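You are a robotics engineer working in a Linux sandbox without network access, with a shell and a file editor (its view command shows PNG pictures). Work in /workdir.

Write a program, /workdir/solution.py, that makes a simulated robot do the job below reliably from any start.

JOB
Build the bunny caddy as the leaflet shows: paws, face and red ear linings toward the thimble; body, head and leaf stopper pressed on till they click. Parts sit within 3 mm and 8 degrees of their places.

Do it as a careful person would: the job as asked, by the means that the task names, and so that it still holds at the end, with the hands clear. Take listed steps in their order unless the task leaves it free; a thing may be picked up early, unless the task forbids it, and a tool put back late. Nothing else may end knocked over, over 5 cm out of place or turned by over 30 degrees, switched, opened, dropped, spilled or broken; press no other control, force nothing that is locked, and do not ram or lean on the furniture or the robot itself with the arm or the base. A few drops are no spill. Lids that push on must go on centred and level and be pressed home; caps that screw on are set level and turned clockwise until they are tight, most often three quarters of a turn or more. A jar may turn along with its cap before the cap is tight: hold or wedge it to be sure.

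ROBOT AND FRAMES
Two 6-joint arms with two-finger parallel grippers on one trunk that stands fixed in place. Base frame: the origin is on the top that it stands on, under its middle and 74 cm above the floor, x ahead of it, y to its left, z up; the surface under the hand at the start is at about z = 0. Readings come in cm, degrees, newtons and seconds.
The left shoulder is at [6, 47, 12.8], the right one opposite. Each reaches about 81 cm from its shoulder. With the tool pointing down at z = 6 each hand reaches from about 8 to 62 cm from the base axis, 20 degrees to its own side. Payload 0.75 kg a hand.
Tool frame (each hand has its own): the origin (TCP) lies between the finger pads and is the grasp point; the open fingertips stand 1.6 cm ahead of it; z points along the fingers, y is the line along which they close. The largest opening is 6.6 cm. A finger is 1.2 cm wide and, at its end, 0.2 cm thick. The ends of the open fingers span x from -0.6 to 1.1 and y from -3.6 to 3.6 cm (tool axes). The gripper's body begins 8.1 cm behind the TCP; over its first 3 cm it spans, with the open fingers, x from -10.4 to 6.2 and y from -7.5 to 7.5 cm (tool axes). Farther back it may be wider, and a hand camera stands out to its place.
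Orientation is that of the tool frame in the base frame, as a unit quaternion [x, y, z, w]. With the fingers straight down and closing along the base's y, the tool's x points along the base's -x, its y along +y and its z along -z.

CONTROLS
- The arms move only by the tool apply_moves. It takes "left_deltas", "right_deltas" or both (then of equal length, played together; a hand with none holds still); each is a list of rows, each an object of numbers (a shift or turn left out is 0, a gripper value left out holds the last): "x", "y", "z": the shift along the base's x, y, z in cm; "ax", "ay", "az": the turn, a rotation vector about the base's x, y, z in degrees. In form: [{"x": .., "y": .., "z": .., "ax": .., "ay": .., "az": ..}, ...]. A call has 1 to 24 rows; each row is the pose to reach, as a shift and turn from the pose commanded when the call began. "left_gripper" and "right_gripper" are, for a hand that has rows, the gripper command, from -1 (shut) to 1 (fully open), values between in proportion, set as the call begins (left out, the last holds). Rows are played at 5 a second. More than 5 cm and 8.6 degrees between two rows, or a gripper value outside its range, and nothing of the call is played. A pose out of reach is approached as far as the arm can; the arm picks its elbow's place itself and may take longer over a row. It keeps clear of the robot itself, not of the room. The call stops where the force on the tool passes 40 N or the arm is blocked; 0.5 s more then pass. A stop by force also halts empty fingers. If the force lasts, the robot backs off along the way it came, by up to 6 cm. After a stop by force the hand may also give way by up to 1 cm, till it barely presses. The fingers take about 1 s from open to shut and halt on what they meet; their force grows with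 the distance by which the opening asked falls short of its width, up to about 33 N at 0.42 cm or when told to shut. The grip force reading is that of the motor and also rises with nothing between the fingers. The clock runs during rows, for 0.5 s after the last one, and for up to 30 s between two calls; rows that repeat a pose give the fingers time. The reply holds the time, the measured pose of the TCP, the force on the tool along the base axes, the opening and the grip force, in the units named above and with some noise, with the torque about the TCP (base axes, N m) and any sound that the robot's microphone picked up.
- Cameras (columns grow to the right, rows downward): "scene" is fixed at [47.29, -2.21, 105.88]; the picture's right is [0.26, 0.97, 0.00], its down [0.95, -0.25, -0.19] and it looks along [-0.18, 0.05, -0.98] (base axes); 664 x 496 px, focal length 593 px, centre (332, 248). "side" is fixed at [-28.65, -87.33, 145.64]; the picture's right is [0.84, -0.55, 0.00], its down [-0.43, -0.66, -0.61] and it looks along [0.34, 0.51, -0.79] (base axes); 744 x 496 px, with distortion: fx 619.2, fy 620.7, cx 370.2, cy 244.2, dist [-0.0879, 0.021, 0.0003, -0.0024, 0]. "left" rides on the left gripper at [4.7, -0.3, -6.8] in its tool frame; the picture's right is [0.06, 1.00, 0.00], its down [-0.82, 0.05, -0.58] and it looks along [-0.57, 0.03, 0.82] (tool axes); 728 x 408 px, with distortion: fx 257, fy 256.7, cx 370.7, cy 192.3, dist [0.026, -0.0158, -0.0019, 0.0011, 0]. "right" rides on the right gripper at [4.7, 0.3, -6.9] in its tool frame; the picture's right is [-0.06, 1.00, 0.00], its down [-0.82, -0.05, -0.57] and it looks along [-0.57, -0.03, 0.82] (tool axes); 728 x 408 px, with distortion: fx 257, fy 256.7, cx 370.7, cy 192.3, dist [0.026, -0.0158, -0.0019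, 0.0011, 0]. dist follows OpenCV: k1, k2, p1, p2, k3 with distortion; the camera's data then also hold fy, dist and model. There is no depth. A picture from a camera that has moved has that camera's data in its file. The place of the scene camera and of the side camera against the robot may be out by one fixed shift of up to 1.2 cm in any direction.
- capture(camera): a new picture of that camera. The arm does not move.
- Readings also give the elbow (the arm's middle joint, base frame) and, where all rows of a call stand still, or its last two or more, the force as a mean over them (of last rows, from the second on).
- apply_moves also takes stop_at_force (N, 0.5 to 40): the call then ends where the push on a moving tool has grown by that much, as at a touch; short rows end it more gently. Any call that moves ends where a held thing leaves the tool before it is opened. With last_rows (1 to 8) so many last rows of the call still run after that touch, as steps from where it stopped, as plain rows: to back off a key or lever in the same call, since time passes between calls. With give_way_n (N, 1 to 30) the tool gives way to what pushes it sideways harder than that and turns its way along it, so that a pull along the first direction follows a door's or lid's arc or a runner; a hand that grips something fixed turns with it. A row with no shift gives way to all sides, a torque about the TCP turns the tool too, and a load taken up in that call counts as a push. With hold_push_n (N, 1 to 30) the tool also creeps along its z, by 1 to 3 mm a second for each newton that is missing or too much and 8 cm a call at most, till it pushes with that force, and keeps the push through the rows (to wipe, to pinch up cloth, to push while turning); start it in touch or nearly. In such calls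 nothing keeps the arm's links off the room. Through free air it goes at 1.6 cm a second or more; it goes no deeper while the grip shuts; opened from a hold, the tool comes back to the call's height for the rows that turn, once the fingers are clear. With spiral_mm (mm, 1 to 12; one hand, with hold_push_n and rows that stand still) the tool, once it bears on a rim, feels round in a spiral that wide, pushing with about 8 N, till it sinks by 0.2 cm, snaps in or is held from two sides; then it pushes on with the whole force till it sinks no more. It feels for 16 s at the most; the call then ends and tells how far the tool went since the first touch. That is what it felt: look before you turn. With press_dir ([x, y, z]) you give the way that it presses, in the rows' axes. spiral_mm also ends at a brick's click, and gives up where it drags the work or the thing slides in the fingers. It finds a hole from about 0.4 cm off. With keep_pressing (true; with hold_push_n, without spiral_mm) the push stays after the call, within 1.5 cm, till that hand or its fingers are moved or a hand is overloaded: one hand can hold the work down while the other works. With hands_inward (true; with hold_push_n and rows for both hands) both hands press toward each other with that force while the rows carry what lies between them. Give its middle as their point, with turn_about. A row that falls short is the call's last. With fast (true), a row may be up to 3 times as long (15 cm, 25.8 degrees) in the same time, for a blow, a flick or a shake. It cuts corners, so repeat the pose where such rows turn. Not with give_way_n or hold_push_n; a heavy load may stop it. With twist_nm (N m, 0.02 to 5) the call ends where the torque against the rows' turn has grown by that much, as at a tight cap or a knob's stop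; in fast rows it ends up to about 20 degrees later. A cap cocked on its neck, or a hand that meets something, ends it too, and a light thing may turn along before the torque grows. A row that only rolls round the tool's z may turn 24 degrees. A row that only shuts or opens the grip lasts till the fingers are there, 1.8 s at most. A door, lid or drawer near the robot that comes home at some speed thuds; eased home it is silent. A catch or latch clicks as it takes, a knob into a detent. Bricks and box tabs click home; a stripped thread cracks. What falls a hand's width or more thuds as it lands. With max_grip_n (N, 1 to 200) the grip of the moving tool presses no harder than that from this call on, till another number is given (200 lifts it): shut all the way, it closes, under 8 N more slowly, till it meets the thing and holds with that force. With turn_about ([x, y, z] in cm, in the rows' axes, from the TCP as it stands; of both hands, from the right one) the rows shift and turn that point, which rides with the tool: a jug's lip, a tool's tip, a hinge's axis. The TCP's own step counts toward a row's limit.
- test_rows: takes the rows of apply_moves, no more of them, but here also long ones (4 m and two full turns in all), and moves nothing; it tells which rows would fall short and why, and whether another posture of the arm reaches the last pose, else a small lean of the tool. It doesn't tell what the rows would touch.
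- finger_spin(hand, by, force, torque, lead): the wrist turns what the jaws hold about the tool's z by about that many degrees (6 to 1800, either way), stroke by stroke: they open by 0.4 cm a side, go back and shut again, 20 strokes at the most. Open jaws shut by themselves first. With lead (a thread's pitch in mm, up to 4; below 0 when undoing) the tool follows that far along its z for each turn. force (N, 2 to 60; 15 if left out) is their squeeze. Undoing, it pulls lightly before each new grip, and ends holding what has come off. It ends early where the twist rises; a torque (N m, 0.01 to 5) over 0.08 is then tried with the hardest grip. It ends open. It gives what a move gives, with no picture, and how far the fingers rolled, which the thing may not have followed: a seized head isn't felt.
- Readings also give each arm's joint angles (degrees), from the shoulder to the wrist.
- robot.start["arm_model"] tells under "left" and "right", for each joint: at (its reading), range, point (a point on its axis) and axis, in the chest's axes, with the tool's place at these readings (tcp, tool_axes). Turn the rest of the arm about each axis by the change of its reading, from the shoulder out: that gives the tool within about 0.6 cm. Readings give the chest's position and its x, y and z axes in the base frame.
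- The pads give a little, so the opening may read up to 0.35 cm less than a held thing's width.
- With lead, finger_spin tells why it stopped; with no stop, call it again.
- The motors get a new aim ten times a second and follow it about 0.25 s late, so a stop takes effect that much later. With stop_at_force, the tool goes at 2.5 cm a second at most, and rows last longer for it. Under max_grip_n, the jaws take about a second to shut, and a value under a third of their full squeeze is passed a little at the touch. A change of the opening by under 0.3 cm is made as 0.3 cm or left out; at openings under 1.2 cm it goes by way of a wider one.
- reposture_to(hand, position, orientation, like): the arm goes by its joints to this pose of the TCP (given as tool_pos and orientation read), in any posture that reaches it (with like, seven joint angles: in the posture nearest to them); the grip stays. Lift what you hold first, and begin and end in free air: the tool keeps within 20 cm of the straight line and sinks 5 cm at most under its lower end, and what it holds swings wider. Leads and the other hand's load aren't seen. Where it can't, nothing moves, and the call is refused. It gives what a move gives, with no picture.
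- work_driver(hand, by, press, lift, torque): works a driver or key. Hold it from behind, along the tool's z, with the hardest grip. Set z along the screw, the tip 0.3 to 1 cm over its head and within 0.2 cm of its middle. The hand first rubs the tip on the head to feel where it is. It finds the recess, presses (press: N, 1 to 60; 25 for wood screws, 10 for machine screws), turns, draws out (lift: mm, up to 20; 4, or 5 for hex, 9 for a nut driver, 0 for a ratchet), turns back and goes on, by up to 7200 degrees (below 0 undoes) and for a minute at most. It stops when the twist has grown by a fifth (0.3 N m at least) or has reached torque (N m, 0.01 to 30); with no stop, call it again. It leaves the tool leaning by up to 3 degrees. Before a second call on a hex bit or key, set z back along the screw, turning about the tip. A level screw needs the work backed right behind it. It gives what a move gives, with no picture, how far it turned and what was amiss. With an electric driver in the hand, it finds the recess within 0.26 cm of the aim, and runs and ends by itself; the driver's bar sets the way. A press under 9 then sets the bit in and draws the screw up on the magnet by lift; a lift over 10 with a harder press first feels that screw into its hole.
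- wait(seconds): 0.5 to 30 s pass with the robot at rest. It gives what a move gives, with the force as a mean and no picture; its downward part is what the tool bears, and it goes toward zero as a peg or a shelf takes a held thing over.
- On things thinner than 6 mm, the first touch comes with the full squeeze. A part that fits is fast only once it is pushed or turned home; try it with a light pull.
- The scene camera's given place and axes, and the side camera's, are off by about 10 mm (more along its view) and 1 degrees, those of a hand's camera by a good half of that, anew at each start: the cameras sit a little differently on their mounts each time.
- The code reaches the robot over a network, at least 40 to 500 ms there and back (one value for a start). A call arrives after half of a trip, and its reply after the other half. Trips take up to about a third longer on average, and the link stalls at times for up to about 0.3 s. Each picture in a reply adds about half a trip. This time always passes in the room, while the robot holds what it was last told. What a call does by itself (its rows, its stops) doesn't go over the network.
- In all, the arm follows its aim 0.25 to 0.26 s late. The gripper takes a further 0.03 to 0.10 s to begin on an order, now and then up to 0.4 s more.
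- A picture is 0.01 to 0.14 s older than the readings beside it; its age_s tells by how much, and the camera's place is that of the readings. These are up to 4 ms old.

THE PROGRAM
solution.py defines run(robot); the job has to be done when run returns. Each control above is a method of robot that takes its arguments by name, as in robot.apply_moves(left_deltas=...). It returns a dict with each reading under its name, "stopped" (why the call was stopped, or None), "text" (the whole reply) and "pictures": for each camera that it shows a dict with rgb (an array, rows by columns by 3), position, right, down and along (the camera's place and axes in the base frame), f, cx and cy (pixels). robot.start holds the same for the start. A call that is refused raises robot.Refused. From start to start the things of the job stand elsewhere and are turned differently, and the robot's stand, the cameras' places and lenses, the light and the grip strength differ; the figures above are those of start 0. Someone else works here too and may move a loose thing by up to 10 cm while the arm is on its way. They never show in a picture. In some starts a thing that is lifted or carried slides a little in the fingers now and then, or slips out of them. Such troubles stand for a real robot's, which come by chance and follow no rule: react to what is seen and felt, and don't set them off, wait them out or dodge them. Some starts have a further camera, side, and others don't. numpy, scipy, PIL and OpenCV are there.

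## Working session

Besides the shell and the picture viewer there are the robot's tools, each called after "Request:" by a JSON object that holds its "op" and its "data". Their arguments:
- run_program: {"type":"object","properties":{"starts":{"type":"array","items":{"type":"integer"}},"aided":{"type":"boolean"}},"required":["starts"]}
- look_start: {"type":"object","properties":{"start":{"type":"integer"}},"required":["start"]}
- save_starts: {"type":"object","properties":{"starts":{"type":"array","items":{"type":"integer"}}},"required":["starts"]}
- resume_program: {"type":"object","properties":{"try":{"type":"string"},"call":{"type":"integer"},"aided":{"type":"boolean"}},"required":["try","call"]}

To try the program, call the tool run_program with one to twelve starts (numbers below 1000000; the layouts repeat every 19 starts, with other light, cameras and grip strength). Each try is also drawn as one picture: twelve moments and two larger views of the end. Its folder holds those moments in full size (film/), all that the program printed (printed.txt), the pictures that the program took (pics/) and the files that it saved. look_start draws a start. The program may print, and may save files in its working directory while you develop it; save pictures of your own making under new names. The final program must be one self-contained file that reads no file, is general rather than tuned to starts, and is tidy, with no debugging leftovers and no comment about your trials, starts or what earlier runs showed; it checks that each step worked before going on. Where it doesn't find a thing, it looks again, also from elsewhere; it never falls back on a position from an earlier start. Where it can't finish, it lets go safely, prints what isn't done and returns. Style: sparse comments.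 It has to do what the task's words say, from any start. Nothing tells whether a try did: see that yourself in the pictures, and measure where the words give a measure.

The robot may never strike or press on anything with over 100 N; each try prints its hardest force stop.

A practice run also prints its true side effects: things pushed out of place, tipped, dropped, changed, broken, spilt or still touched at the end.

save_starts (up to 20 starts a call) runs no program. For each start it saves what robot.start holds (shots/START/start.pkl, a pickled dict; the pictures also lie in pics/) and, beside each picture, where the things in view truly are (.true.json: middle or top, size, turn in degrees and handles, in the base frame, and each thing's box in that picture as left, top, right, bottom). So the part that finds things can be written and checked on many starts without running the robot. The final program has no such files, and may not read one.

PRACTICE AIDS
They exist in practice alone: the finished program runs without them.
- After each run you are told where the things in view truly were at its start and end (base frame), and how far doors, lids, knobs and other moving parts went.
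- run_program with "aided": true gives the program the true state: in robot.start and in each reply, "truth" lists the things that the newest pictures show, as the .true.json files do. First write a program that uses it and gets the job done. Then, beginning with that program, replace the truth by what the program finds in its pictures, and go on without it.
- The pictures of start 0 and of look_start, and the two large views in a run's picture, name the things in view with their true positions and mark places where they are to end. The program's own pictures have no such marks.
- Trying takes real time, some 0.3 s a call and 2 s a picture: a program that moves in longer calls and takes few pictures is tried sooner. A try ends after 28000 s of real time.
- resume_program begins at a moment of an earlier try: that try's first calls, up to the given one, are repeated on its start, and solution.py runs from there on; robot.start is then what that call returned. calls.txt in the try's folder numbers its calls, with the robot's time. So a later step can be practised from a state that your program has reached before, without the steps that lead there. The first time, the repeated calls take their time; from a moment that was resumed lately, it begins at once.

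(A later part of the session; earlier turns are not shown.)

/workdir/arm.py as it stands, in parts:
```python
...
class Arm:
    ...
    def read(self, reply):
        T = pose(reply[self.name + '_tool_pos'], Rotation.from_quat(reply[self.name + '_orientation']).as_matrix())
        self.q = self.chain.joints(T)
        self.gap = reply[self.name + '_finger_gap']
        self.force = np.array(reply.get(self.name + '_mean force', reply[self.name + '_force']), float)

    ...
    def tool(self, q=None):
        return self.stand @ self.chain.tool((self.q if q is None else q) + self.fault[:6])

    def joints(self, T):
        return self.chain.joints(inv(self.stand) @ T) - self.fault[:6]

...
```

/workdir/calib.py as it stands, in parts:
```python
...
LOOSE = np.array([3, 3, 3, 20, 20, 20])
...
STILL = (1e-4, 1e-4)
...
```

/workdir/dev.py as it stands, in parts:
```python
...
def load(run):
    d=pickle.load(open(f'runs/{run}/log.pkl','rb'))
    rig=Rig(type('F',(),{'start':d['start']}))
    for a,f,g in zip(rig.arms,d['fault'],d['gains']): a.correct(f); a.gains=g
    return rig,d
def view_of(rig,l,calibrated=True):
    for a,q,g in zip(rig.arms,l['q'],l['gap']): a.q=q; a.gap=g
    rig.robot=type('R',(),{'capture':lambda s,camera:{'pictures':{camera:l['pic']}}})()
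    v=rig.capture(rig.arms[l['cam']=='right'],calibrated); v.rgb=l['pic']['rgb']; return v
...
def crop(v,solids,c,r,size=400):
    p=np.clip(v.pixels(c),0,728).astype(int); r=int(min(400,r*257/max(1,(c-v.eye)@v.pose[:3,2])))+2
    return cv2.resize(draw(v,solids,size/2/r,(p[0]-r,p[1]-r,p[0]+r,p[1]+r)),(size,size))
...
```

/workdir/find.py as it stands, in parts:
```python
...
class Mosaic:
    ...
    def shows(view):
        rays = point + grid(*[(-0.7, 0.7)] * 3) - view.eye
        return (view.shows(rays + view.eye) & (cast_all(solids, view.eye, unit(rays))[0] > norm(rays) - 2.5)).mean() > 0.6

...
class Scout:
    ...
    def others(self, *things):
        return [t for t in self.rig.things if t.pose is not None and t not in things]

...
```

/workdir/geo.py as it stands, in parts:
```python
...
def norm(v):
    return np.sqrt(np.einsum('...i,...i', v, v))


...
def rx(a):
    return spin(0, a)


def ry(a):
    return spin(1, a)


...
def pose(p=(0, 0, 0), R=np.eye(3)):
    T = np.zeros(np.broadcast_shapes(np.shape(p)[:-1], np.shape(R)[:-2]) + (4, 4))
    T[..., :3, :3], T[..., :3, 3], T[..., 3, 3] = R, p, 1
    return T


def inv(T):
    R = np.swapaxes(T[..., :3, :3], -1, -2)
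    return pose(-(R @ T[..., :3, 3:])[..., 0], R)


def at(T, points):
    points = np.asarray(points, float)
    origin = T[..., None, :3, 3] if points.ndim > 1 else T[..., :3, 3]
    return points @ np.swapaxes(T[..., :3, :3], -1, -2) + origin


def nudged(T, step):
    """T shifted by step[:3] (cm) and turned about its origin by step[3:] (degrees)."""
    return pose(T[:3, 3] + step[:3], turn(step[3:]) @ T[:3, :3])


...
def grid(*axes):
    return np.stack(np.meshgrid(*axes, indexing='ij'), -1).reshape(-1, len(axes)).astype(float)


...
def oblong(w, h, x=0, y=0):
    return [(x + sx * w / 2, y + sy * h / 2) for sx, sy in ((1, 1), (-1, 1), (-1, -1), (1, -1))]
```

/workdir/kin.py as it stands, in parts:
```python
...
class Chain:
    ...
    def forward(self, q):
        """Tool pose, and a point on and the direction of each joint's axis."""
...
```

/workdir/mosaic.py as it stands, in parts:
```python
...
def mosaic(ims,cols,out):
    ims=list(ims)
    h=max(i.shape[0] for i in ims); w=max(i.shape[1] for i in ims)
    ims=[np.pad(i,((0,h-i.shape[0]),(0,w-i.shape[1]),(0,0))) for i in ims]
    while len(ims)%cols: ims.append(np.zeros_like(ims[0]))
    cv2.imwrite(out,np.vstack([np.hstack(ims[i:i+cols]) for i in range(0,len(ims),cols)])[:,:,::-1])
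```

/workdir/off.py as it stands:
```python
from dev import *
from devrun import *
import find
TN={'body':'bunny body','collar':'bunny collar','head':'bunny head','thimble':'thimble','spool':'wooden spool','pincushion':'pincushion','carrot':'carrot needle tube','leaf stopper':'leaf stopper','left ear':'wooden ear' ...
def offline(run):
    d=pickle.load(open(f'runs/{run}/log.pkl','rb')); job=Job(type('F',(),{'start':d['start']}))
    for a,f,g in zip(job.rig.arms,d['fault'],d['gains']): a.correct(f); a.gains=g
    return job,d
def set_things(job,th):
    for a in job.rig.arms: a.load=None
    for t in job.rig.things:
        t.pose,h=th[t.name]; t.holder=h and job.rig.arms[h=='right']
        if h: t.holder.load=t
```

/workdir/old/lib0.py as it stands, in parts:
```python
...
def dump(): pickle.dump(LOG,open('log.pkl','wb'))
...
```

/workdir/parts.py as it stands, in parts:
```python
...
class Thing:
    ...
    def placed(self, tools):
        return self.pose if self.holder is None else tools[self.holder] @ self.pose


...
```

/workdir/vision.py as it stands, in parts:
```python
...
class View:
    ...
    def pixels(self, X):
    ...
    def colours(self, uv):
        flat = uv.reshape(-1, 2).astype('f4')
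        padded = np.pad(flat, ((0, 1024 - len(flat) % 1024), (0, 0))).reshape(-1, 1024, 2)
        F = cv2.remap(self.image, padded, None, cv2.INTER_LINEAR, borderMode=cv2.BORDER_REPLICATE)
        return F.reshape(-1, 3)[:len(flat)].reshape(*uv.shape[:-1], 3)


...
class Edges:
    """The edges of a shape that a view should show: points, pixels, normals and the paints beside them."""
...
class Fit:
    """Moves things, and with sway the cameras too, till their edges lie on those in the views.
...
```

View /workdir/view/e1.png

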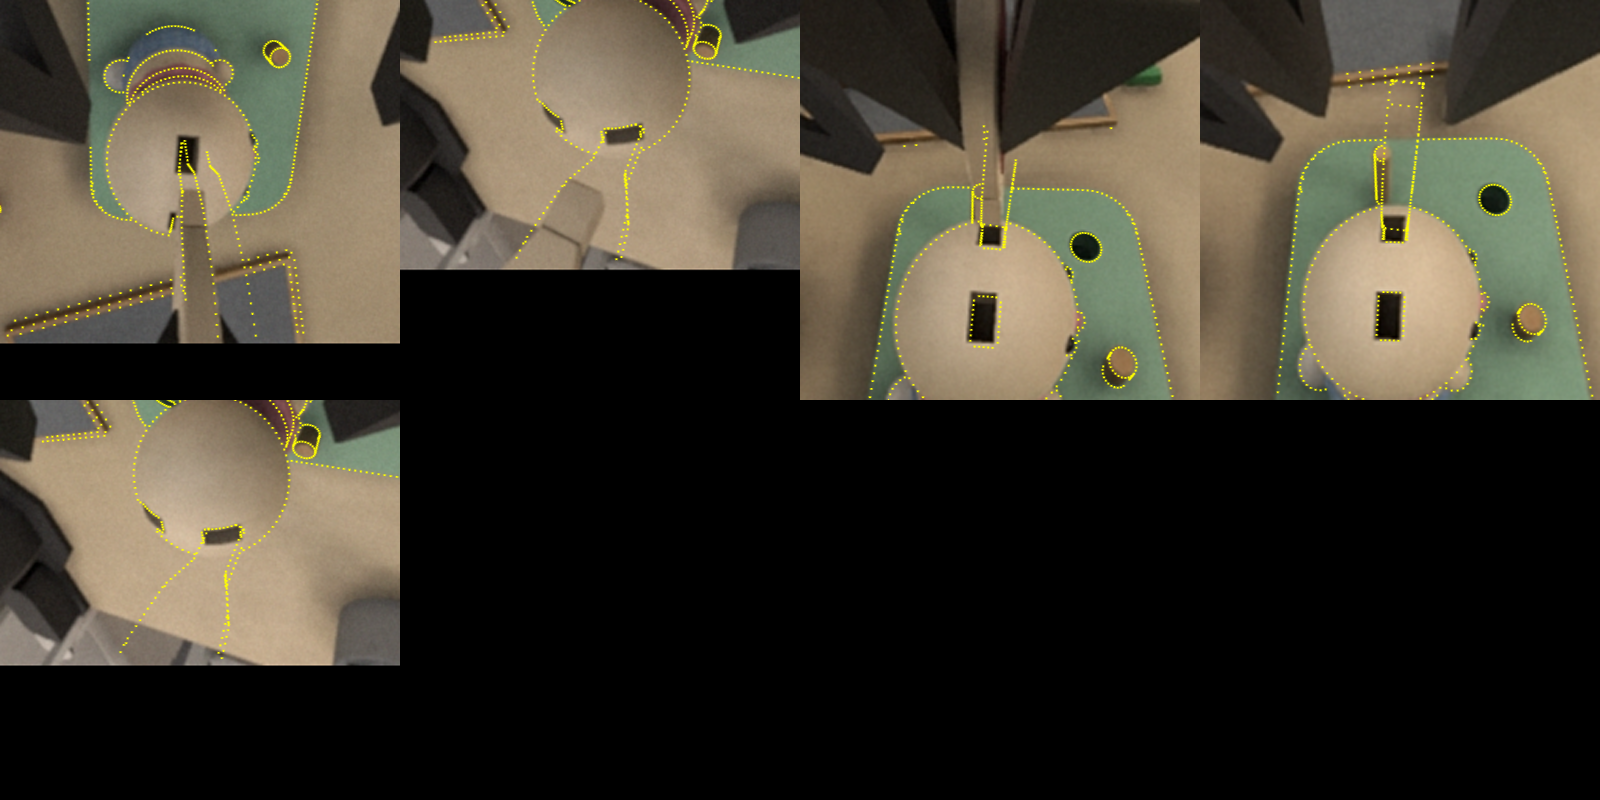

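```bash
cd /workdir && export OMP_NUM_THREADS=1 && grep -n "sink" runs/015_start1/dev.txt | sed 's/np.float64//g' | cut -c1-420 | tail -12; cat > t10.py <<'E'
from off import *
job,d=offline('015_start1'); L=d['log']; ims=[]
for k,nxt in ((26,29),(27,29),(28,29),(33,36),(34,36),(35,36)):
    l=L[k]; v=view_of(job.rig,l); set_things(job,l['things']); p=[t for t in job.parts if t.holder][0]
    ims.append(crop(v,[],at(p.placed(v.tools),[0,0,0.6]),3.2,560))
mosaic(ims,3,'view/a.png')
for t in L[0]['truth']:
    if 'ear' in t['name']: print(t)
E
python t10.py; cat shots/1/pics/*scene*.true.json | python -c "
import json,sys
d=json.load(sys.stdin)
for t in (d if isinstance(d,list) else d.get('things',d)): print(t)" | cut -c1-330
```

```text
9: 134 p8     sink to 1.30 F5: 1.19 [-0.09  0.14  0.41  0.14  0.19] Fz [4, 3] z [(1.43), (1.19)] []
10: 143 p8     sink to -0.35 F20: -0.37 [ 0.    0.1  -0.24 -0.34  0.05] Fz [4, 3, 4, 5, 13, 15, 12, 14, 15] z [(0.82), (0.59), (0.34), (0.18), (0.16), (0.16), (-0.02), (-0.21), (-0.37)] []
14: 163 p10    sink to -1.20 F32: -0.18 [-0.03 -0.04 -1.72 -0.89  0.07] Fz [3, 13, 14, 16, 17, 19, 20, 21] z [(0.12), (-0.07), (-0.07), (-0.09), (-0.09), (-0.09), (-0.09), (-0.18)] ['snap']
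21: 204 p15    sink to 1.70 F5: 1.55 [-0.07  0.06  0.28  0.08 -0.26] Fz [4, 5, 4] z [(1.98), (1.72), (1.55)] ['snap']
22: 209 p15    sink to -0.35 F7: -0.00 [ 0.    0.02  0.04 -0.26 -0.07] Fz [4, 5, 5, 9, 11] z [(0.95), (0.44), (0.18), (0.05), (-0.0)] []
33: 254 p22    sink to 0.80 F5: 0.59 [ 0.03 -0.01  0.3   0.12 -0.25] Fz [7] z [(0.59)] []
34: 264 p22    sink to -0.35 F20: -0.42 [ 0.36 -0.1  -1.76 -1.19 -0.08] Fz [12, 13, 14, 16, 15, 13, 18, 15, 18, 19] z [(0.32), (0.28), (0.27), (0.25), (0.11), (0.1), (0.06), (-0.17), (-0.27), (-0.42)] []
38: 296 p24    sink to -1.20 F32: -0.17 [-0.12  0.06 -4.1  -2.03 -0.28] Fz [2, 4, 8, 9, 10, 12, 14, 16, 17, 18, 19, 20, 22, 23, 25, 28, 29] z [(0.17), (-0.08), (-0.12), (-0.13), (-0.14), (-0.14), (-0.13), (-0.13), (-0.14), (-0.14), (-0.14), (-0.14), (-0.15), (-0.15), (-0.16), (-0.17), (-0.17)] []
47: 339 p29    sink to 1.00 F5: 0.78 [-0.06 -0.02  0.36  0.13  0.03] Fz [7] z [(0.78)] []
48: 341 p29    sink to -0.35 F7: 0.78 [-0.07  0.06 -0.32 -0.12  0.26] Fz [3, 11] z [(0.78), (0.78)] []
59: 385 p36    sink to 1.00 F5: 0.77 [-0.08 -0.13 -0.22  0.19 -0.23] Fz [15, 16, 17, 17] z [(1.19), (1.17), (1.04), (0.77)] ['thud']
60: 386 p36    sink to -0.35 F7: 0.74 [-0.08 -0.1  -0.22  0.2  -0.23] Fz [15] z [(0.74)] []
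{'name': 'wooden ear', 'centre': [37.2, 37.4, 4.4], 'size': [2.1, 0.6, 7.1], 'yaw': -85.0, 'tilt': 0, 'foot_top_z': [0.8, 7.9]}
{'name': 'wooden ear', 'centre': [37.8, 30.4, 4.4], 'size': [2.1, 0.6, 7.1], 'yaw': -85.0, 'tilt': 0, 'foot_top_z': [0.8, 7.9]}
{'name': 'caddy base', 'centre': [26.7, 2.9, 3.7], 'size': [21.6, 13.2, 7.3], 'yaw': -98.0, 'tilt': 0, 'foot_top_z': [0.0, 7.3], 'box': [301, 248, 405, 315]}
{'name': 'bunny collar', 'centre': [29.0, 33.6, 1.3], 'size': [4.6, 4.6, 0.9], 'yaw': -85.0, 'tilt': 0, 'foot_top_z': [0.8, 1.7], 'box': [483, 250, 504, 271]}
{'name': 'wooden ear', 'centre': [37.2, 37.4, 4.4], 'size': [2.1, 0.6, 7.1], 'yaw': -85.0, 'tilt': 0, 'foot_top_z': [0.8, 7.9], 'box': [518, 290, 534, 295]}
{'name': 'wooden ear', 'centre': [37.8, 30.4, 4.4], 'size': [2.1, 0.6, 7.1], 'yaw': -85.0, 'tilt': 0, 'foot_top_z': [0.8, 7.9], 'box': [488, 300, 502, 306]}
{'name': 'pincushion', 'centre': [39.7, -2.2, 2.0], 'size': [4.4, 4.4, 4.0], 'yaw': 31.0, 'tilt': 0, 'foot_top_z': [0.0, 4.0], 'box': [333, 336, 354, 358]}
{'name': 'wooden spool', 'centre': [26.9, -33.7, 2.9], 'size': [3.4, 3.2, 4.2], 'yaw': 126.0, 'tilt': 0, 'foot_top_z': [0.8, 5.0], 'box': [173, 314, 195, 330]}
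{'name': 'thimble', 'centre': [31.2, -45.5, 1.1], 'size': [2.0, 1.9, 2.2], 'yaw': 41.0, 'tilt': 0, 'foot_top_z': [0.0, 2.3], 'box': [130, 350, 141, 359]}
{'name': 'carrot needle tube', 'centre': [41.7, 11.9, 3.2], 'size': [2.5, 2.5, 6.4], 'yaw': -154.0, 'tilt': 0, 'foot_top_z': [0.0, 6.4], 'box': [406, 336, 420, 348]}
{'name': 'bunny body', 'centre': [16.2, 24.1, 2.0], 'size': [5.4, 6.6, 8.3], 'yaw': -153.0, 'tilt': 101, 'foot_top_z': [-3.0, 6.9], 'box': [420, 196, 460, 227]}
{'name': 'bunny head', 'centre': [21.7, 48.2, 2.4], 'size': [5.1, 4.9, 4.8], 'yaw': 151.0, 'tilt': 0, 'foot_top_z': [0.0, 4.8], 'box': [537, 201, 563, 225]}
{'name': 'leaf stopper', 'centre': [13.8, -17.8, 0.8], 'size': [1.8, 1.8, 3.5], 'yaw': 81.0, 'tilt': 85, 'foot_top_z': [-0.6, 2.2], 'box': [242, 237, 251, 254]}
{'name': 'caddy notions parts board', 'centre': [27.7, -25.5, 1.2], 'size': [24.0, 22.0, 2.4], 'yaw': -90.0, 'tilt': 0, 'foot_top_z': [0.0, 2.4], 'box': [164, 255, 282, 381]}
{'name': 'leaflet', 'centre': [56.7, -1.5, 13.3], 'size': [42.0, 19.3, 26.5], 'yaw': -87.0, 'tilt': 0, 'foot_top_z': [0.0, 26.5], 'box': [257, 358, 512, 496]}
{'name': 'bunny parts board', 'centre': [30.5, 33.3, 1.1], 'size': [24.0, 22.0, 2.2], 'yaw': -85.0, 'tilt': 0, 'foot_top_z': [0.0, 2.2], 'box': [424, 209, 561, 334]}
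```

View /workdir/view/a.png

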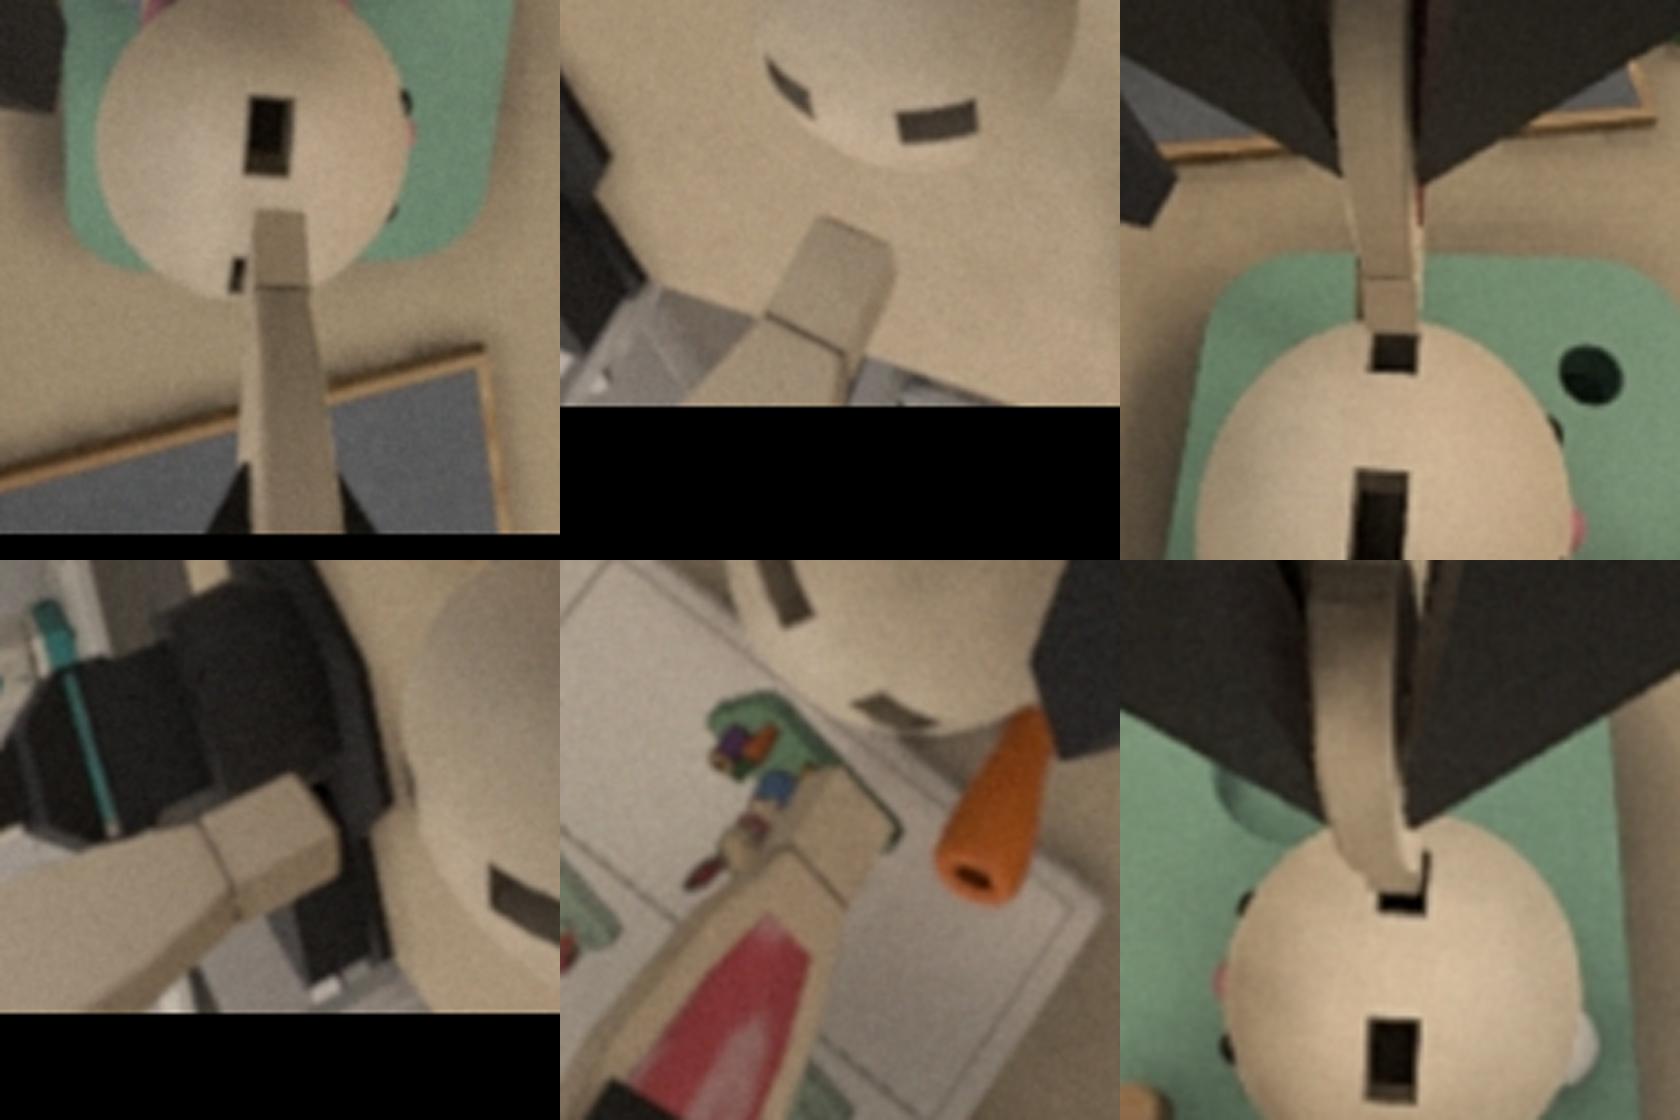

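```bash
cd /workdir && export OMP_NUM_THREADS=1 && ls view | head -60; cat > t11.py <<'E'
from off import *
best=[]
for run in ('009_start1','015_start1'):
    job,d=offline(run); set_things(job,d['things']); T=job.scout.leaflet.pose@pose(R=rx(62))
    for k,l in enumerate(d['log']):
        v=view_of(job.rig,l,k>15 or run!='009_start1'); v.k=(run,k); best.append(v)
xs=np.arange(-21,21,0.03); ys=np.arange(0,30,0.03); X=at(T,grid(xs,ys,[0])); A=np.zeros((len(X),3),'u1'); D=np.full(len(X),1e9)
for v in best:
    s=v.shows(X); dd=norm(X-v.eye)**2/np.abs((X-v.eye)@T[:3,2]); m=s&(dd<D)
    uv=v.pixels(X).astype('f4').reshape(len(xs),len(ys),2); c=cv2.remap(v.rgb,uv,None,cv2.INTER_CUBIC).reshape(-1,3); A[m]=c[m]; D[m]=dd[m]
cv2.imwrite('view/a.png',A.reshape(len(xs),len(ys),3).transpose(1,0,2)[::-1,:,::-1])
E
python t11.py
```

```text
a.png
b.png
body.png
collar.png
e1.png
e2.png
head.png
m0.png
m12.png
m18.png
m6.png
pincushion.png
spool.png
stopper.png
thimble.png
tube.png
```

View /workdir/view/a.png

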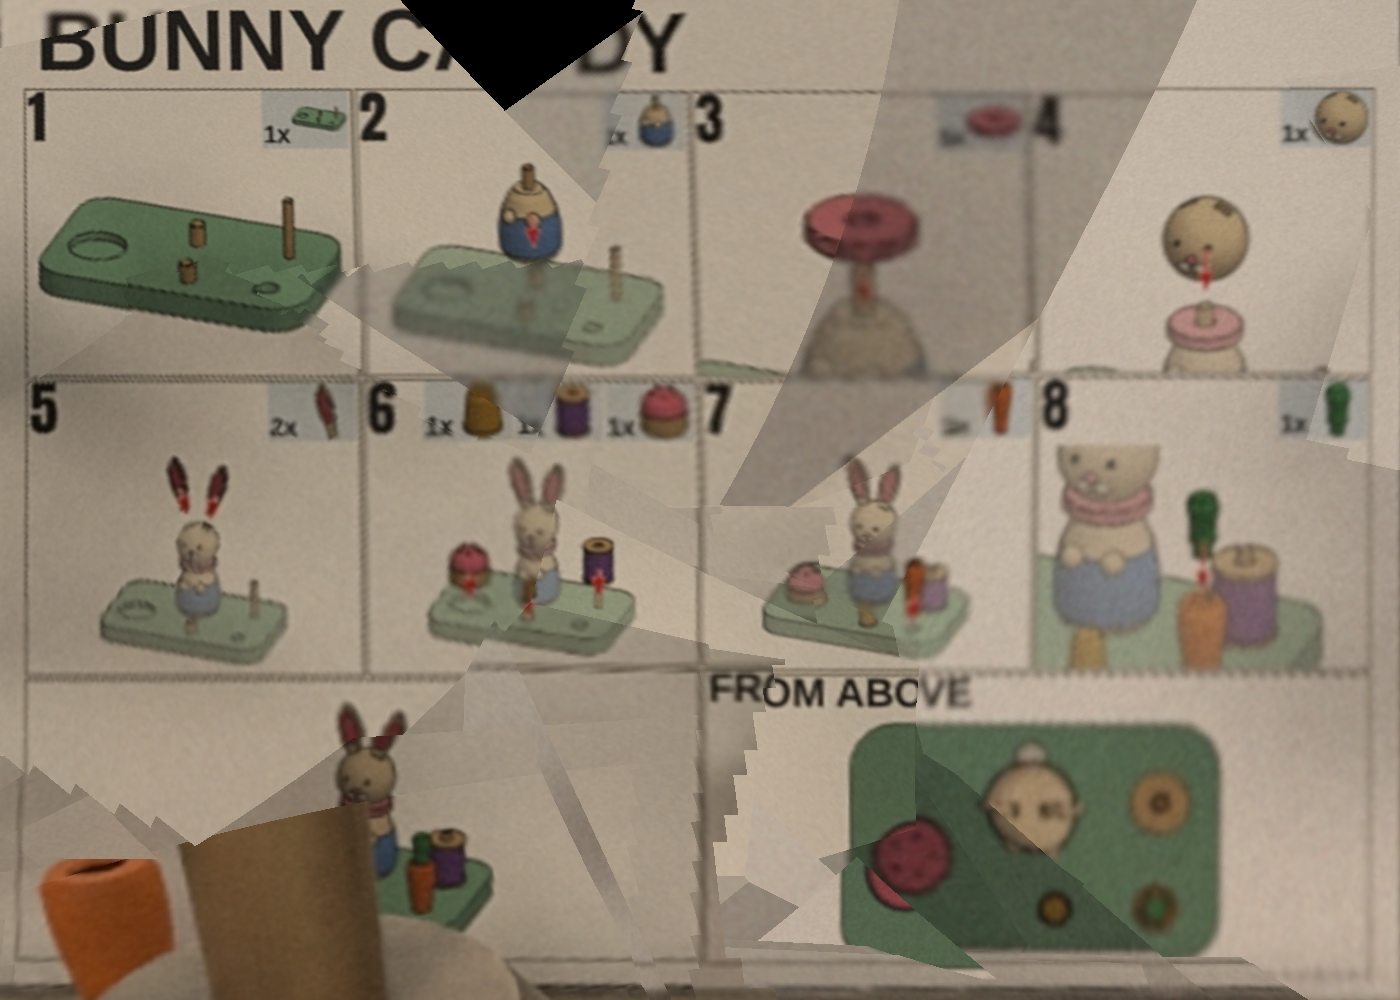

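```bash
cd /workdir && export OMP_NUM_THREADS=1 && cat > t12.py <<'E'
from off import *
job,d=offline('015_start1'); L=d['log']; ims=[]
head=job.parts[2]
for k in (17,18,26,28,29,35,36):
    l=L[k]; v=view_of(job.rig,l); set_things(job,L[k+1 if k!=17 else 19]['things'] if k>18 else l['things'])
    if head.holder: continue
    f=Fit({head:LOOSE/3},[v],job.scout.others(head,*job.parts[3:5]),(4,3,2),STILL)
    # view of the plane y=0 .. draw candidate floors
    c=at(head.pose,[0,0,4.3]); p=v.pixels(c).astype(int); r=int(2.2*257/((c-v.eye)@v.pose[:3,2]))+2; s=440/2/r
    im=np.pad(v.rgb,((900,900),(900,900),(0,0)))[p[1]-r+900:p[1]+r+900,p[0]-r+900:p[0]+r+900]
    im=(255*(cv2.resize(im,(440,440),interpolation=cv2.INTER_CUBIC)/255.)**0.5).astype('u1')
    for sg in(-1,1):
        S=pose([sg*1.13,0,4.54],ry(sg*15))
        for dep,col in((1.2,(255,255,0)),):
            P=(v.pixels(at(head.pose@S,[(x,y,-dep) for x,y in oblong(.96,.66)]))-[p[0]-r,p[1]-r]+.5)*s-.5
            for q in P: cv2.circle(im,tuple(int(a) for a in q),2,col,-1)
    ims.append(im); print(k,f.score[head],at(inv(head.pose),v.eye))
mosaic(ims,4,'view/a.png')
E
python t12.py
```

```text
17 0.6856371228964029 [-7.35 -6.7  11.77]
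18 0.887530830836115 [-0.82 -0.14 14.98]
26 0.6804830672691465 [ 6.83  1.13 15.12]
28 0.7444802794531675 [-6.38 -0.47 16.54]
29 0.7112222317443525 [-5.21 -0.4  19.42]
35 0.6851138330747166 [ 1.96  0.58 19.58]
36 0.7702006403908335 [ 3.88  1.03 21.18]
```

View /workdir/view/a.png

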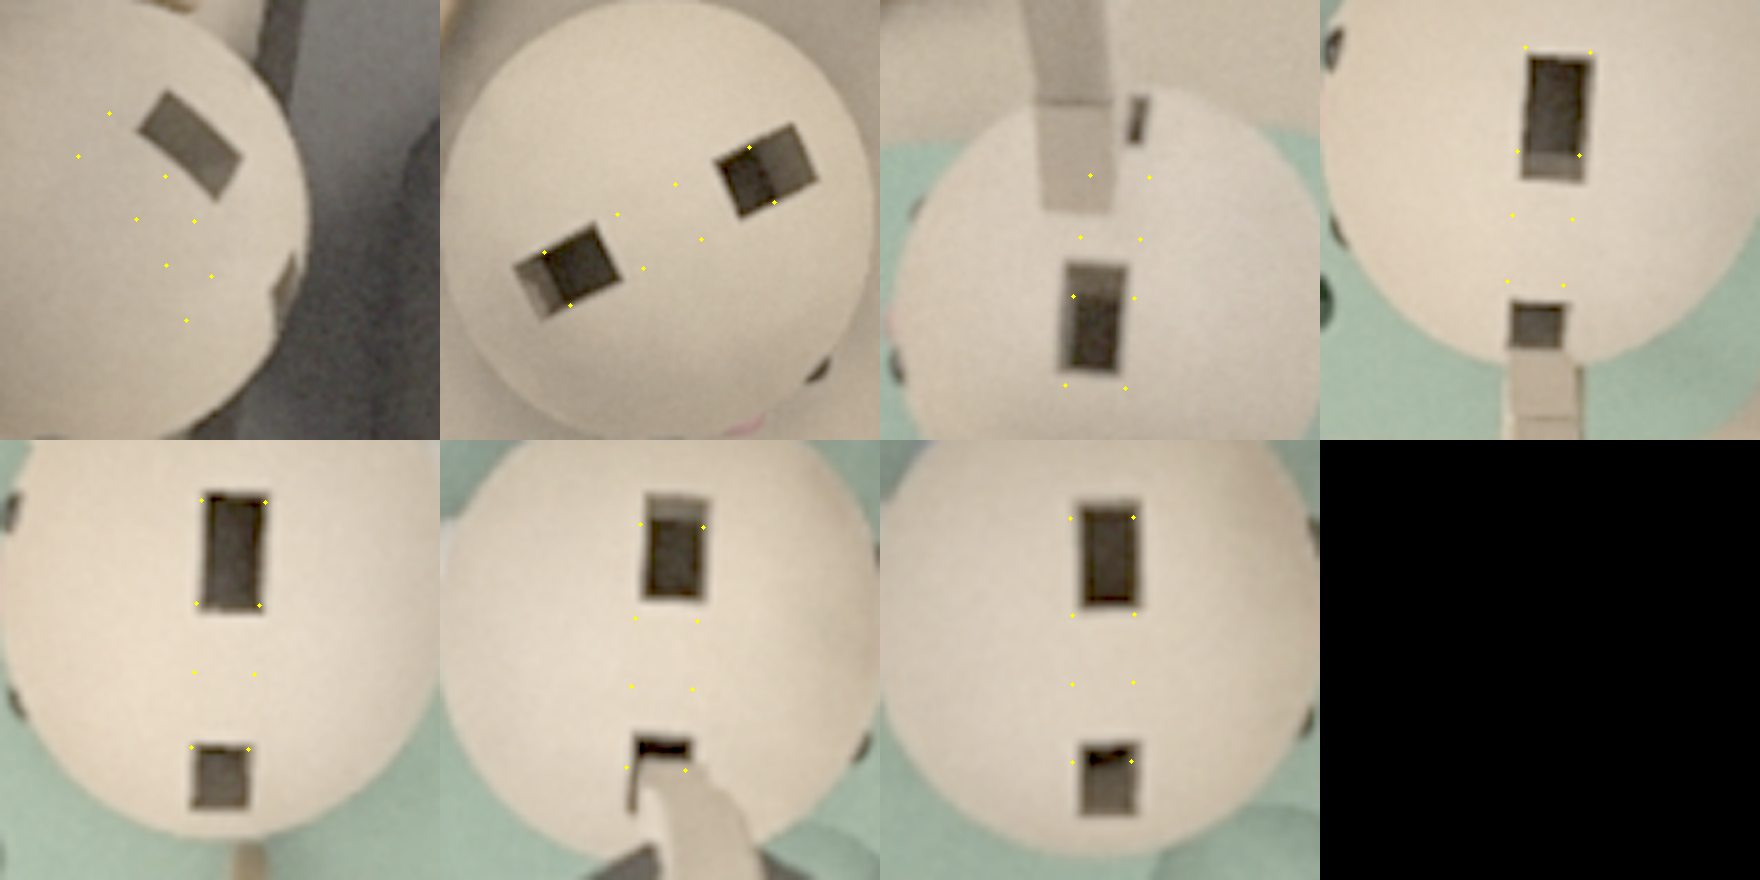

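```bash
cd /workdir && export OMP_NUM_THREADS=1
cat > t13.py <<'E'
from off import *
job,d=offline('015_start1'); C=d['calls']; arm=job.rig.arms[0]; ch=arm.chain
print([k for k in C[5]['r'] if k.startswith('left')])
cmd=None; R=[]
for c in C:
    if c['k']!='apply_moves': continue
    r=c['r']; q0=arm.q; arm.read(r)
    if cmd is None: cmd=ch.tool(arm.q); continue
    if 'left_deltas' not in c['a']: continue
    row=c['a']['left_deltas'][-1]; cmd=nudged(cmd,np.array([row[k] for k in('x','y','z','ax','ay','az')]))
    T,o,ax=ch.forward(arm.q); F=arm.force; M=np.array(r['left_wrist_torque'])
    tau=np.cross(ax,(T[:3,3]-o)/100)@F+ax@M
    R.append(np.r_[c['n'],arm.q,ch.joints(cmd)-arm.q,tau,F,arm.q-q0,norm(T[:2,3]-o[0,:2])])
R=np.array(R); pickle.dump(R,open('r13.pkl','wb'))
for a,b in((155,164),(279,297),(254,265)):
    m=(R[:,0]>=a)&(R[:,0]<=b); print('calls',a,b,'q',R[m][0,1:7])
    for r in R[m][::2]: print(int(r[0]),'c-q',r[7:13],'tau',r[13:19],'F',r[19:22])
    print('slope',np.array([np.polyfit(R[m][2:,7+j],R[m][2:,13+j],1)[0] for j in range(6)]))
E
python t13.py; python - <<'E'
import pickle
d=pickle.load(open('/workdir/runs/015_start1/log.pkl','rb'))
for t in d['log'][36]['truth']:
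    if 'bunny' in t['name'] or 'base' in t['name']: print(t)
E
```

```text
['left_tool_pos', 'left_orientation', 'left_force', 'left_wrist_torque', 'left_finger_gap', 'left_finger_force', 'left_joint angles', 'left_elbow', "left joints allow a turn about the tool's z of"]
calls 155 164 q [-62.15  28.09  68.81  -2.82  81.72 -62.35]
155 c-q [ 0.35 -2.31  0.29 -0.96 -0.31  0.02] tau [ 0.33 -0.56 -4.28 -0.03 -3.15 -0.01] F [  8.32 -15.     1.74]
157 c-q [ 0.39 -0.21  0.38 -0.97 -0.34  0.22] tau [ 0.38 -6.06 -5.97 -0.09 -1.8  -0.04] F [ 5.12 -8.61 12.7 ]
159 c-q [ 0.38  0.01  0.91 -0.9  -0.49  0.2 ] tau [ 0.35 -7.69 -7.29 -0.08 -2.02 -0.01] F [ 5.77 -9.88 16.14]
161 c-q [ 0.38  0.46  1.13 -0.84 -0.8   0.18] tau [ 0.26 -9.23 -7.29 -0.16 -1.23  0.04] F [ 3.89 -6.35 19.32]
163 c-q [ 0.39  1.04  0.97 -0.93 -0.9   0.19] tau [  0.6  -10.09  -6.5    0.02  -0.09   0.01] F [ 2.03 -1.16 21.31]
slope [-6.37 -3.08 -2.41 -0.55 -2.11  0.32]
calls 279 297 q [-61.82  27.52  62.33  -3.02  88.38 -62.24]
279 c-q [ 0.36 -2.44  0.06 -0.75  0.5   0.24] tau [ 0.44 -0.9  -4.81  0.1  -3.93 -0.05] F [  9.22 -16.42   3.01]
281 c-q [ 0.33 -1.76  0.34 -0.59 -0.12  0.17] tau [ 0.16 -1.07 -3.72  0.06 -2.55  0.03] F [  6.76 -12.38   3.75]
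283 c-q [ 0.38 -1.09  0.1  -0.68  0.02  0.19] tau [ 0.23 -3.57 -5.74 -0.12 -2.96  0.01] F [  7.72 -14.01   8.95]
285 c-q [ 0.38 -0.81  0.57 -0.72 -0.32  0.19] tau [ 0.37 -5.09 -6.19 -0.05 -2.55  0.03] F [  6.96 -11.81  11.82]
287 c-q [ 0.42 -0.2   0.53 -0.8  -0.06  0.33] tau [ 0.39 -7.   -6.88 -0.03 -2.11  0.  ] F [ 5.89 -9.74 15.6 ]
289 c-q [ 0.4   0.12  0.93 -0.74 -0.43  0.3 ] tau [ 0.26 -8.09 -7.3  -0.1  -1.87  0.01] F [ 5.11 -8.77 17.8 ]
291 c-q [ 0.43  0.73  0.87 -0.78 -0.31  0.31] tau [ 0.11 -9.26 -8.06 -0.19 -1.93 -0.03] F [ 4.68 -8.76 20.06]
293 c-q [ 0.41  1.28  0.89 -0.7  -0.27  0.27] tau [  0.03 -10.99  -8.73  -0.22  -1.59  -0.02] F [ 3.61 -7.01 23.47]
295 c-q [ 0.45  1.56  1.36 -0.8  -0.7   0.21] tau [  0.36 -13.43  -9.51  -0.11  -0.92  -0.01] F [ 2.79 -3.84 28.45]
297 c-q [ 0.47 -1.65 -0.14 -0.93  0.08  0.24] tau [-0.35  0.33 -0.45 -0.05 -0.71  0.03] F [ 0.5 -2.5 -1. ]
slope [-2.54 -3.41 -5.26 -0.02 -1.28 -0.07]
calls 254 265 q [-68.56  17.93  88.64  15.17  57.73 135.87]
254 c-q [-0.14 -1.32  1.34  0.67 -1.3  -1.37] tau [-0.33 -3.36 -4.9   0.45 -1.91  0.02] F [ 3.68 -9.18  7.43]
256 c-q [-0.31 -0.58  1.64  0.3  -1.56 -1.43] tau [ 0.65 -6.13 -5.99  1.02 -1.5   0.02] F [ 4.1  -5.67 13.15]
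258 c-q [-0.36 -0.06  1.73  0.44 -1.7  -1.68] tau [ 0.48 -7.61 -6.74  1.09 -1.46  0.01] F [ 3.21 -4.81 16.17]
260 c-q [-0.4   0.31  1.79  0.43 -1.81 -1.6 ] tau [ 1.02 -6.1  -3.5   0.92  0.15  0.  ] F [ 0.5   2.98 13.  ]
262 c-q [-0.37  0.4   2.09  0.44 -2.04 -1.48] tau [ 0.77 -7.13 -5.26  0.97 -0.69  0.02] F [ 1.91 -0.67 15.04]
264 c-q [-0.36  0.77  1.88  0.28 -1.55 -1.42] tau [ 0.6  -8.93 -6.72  1.14 -1.02  0.04] F [ 1.89 -1.5  18.73]
slope [-2.96 -2.24 -1.15 -1.2  -1.46  0.04]
{'name': 'caddy base', 'centre': [26.7, 2.9, 3.7], 'size': [21.6, 13.2, 7.3], 'yaw': -98.0, 'tilt': 0, 'foot_top_z': [0.0, 7.3]}
{'name': 'bunny collar', 'centre': [28.5, 2.7, 9.0], 'size': [4.6, 4.6, 0.9], 'yaw': 54.0, 'tilt': 0, 'foot_top_z': [8.5, 9.4]}
{'name': 'bunny body', 'centre': [29.0, 2.6, 6.5], 'size': [5.4, 6.6, 8.3], 'yaw': -95.0, 'tilt': 0, 'foot_top_z': [2.3, 10.6]}
{'name': 'bunny head', 'centre': [28.5, 2.8, 12.2], 'size': [5.1, 4.9, 4.8], 'yaw': -102.0, 'tilt': 3, 'foot_top_z': [9.6, 14.8]}
{'name': 'bunny parts board', 'centre': [30.5, 33.2, 1.1], 'size': [24.0, 22.0, 2.2], 'yaw': -84.0, 'tilt': 0, 'foot_top_z': [0.0, 2.2]}
```

```bash
cd /workdir && export OMP_NUM_THREADS=1 && df -h . | tail -1 && du -sh runs && cat > t14.py <<'E'
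from off import *
job,d=offline('015_start1'); L=d['log']; ims=[]
p=job.parts[5]
for k in (38,39):
    l=L[k]; v=view_of(job.rig,l); set_things(job,l['things'])
    c=at(p.pose,p.shape.middle)
    ims.append(crop(v,[],c,3,440)); ims.append(crop(v,[(p.shape,p.pose)],c,3,440))
    E=Edges(v,p.shape,p.pose); u=v.pixels(c+grid(*[(-.4,0,.4)]*3)); print(np.percentile(v.colours(u),[10,50,90],axis=0))
    print(Fit({p:LOOSE},[v],job.scout.others(p),(8,6,4,3,2),STILL).score[p],at(p.pose,p.shape.middle))
mosaic(ims,4,'view/a.png')
E
python t14.py
```

```text
/dev/vda        252G  2.5G   79G   3% /
943M	runs
[[ 4.05  0.25 -1.36]
 [ 4.17  0.35 -1.27]
 [ 4.61  0.38 -0.99]]
0.6432230538222536 [ 31.93 -45.05   0.89]
[[ 4.03  0.24 -1.12]
 [ 4.4   0.27 -1.07]
 [ 4.59  0.28 -0.94]]
0.45793458742617604 [ 31.54 -44.96   0.08]
```

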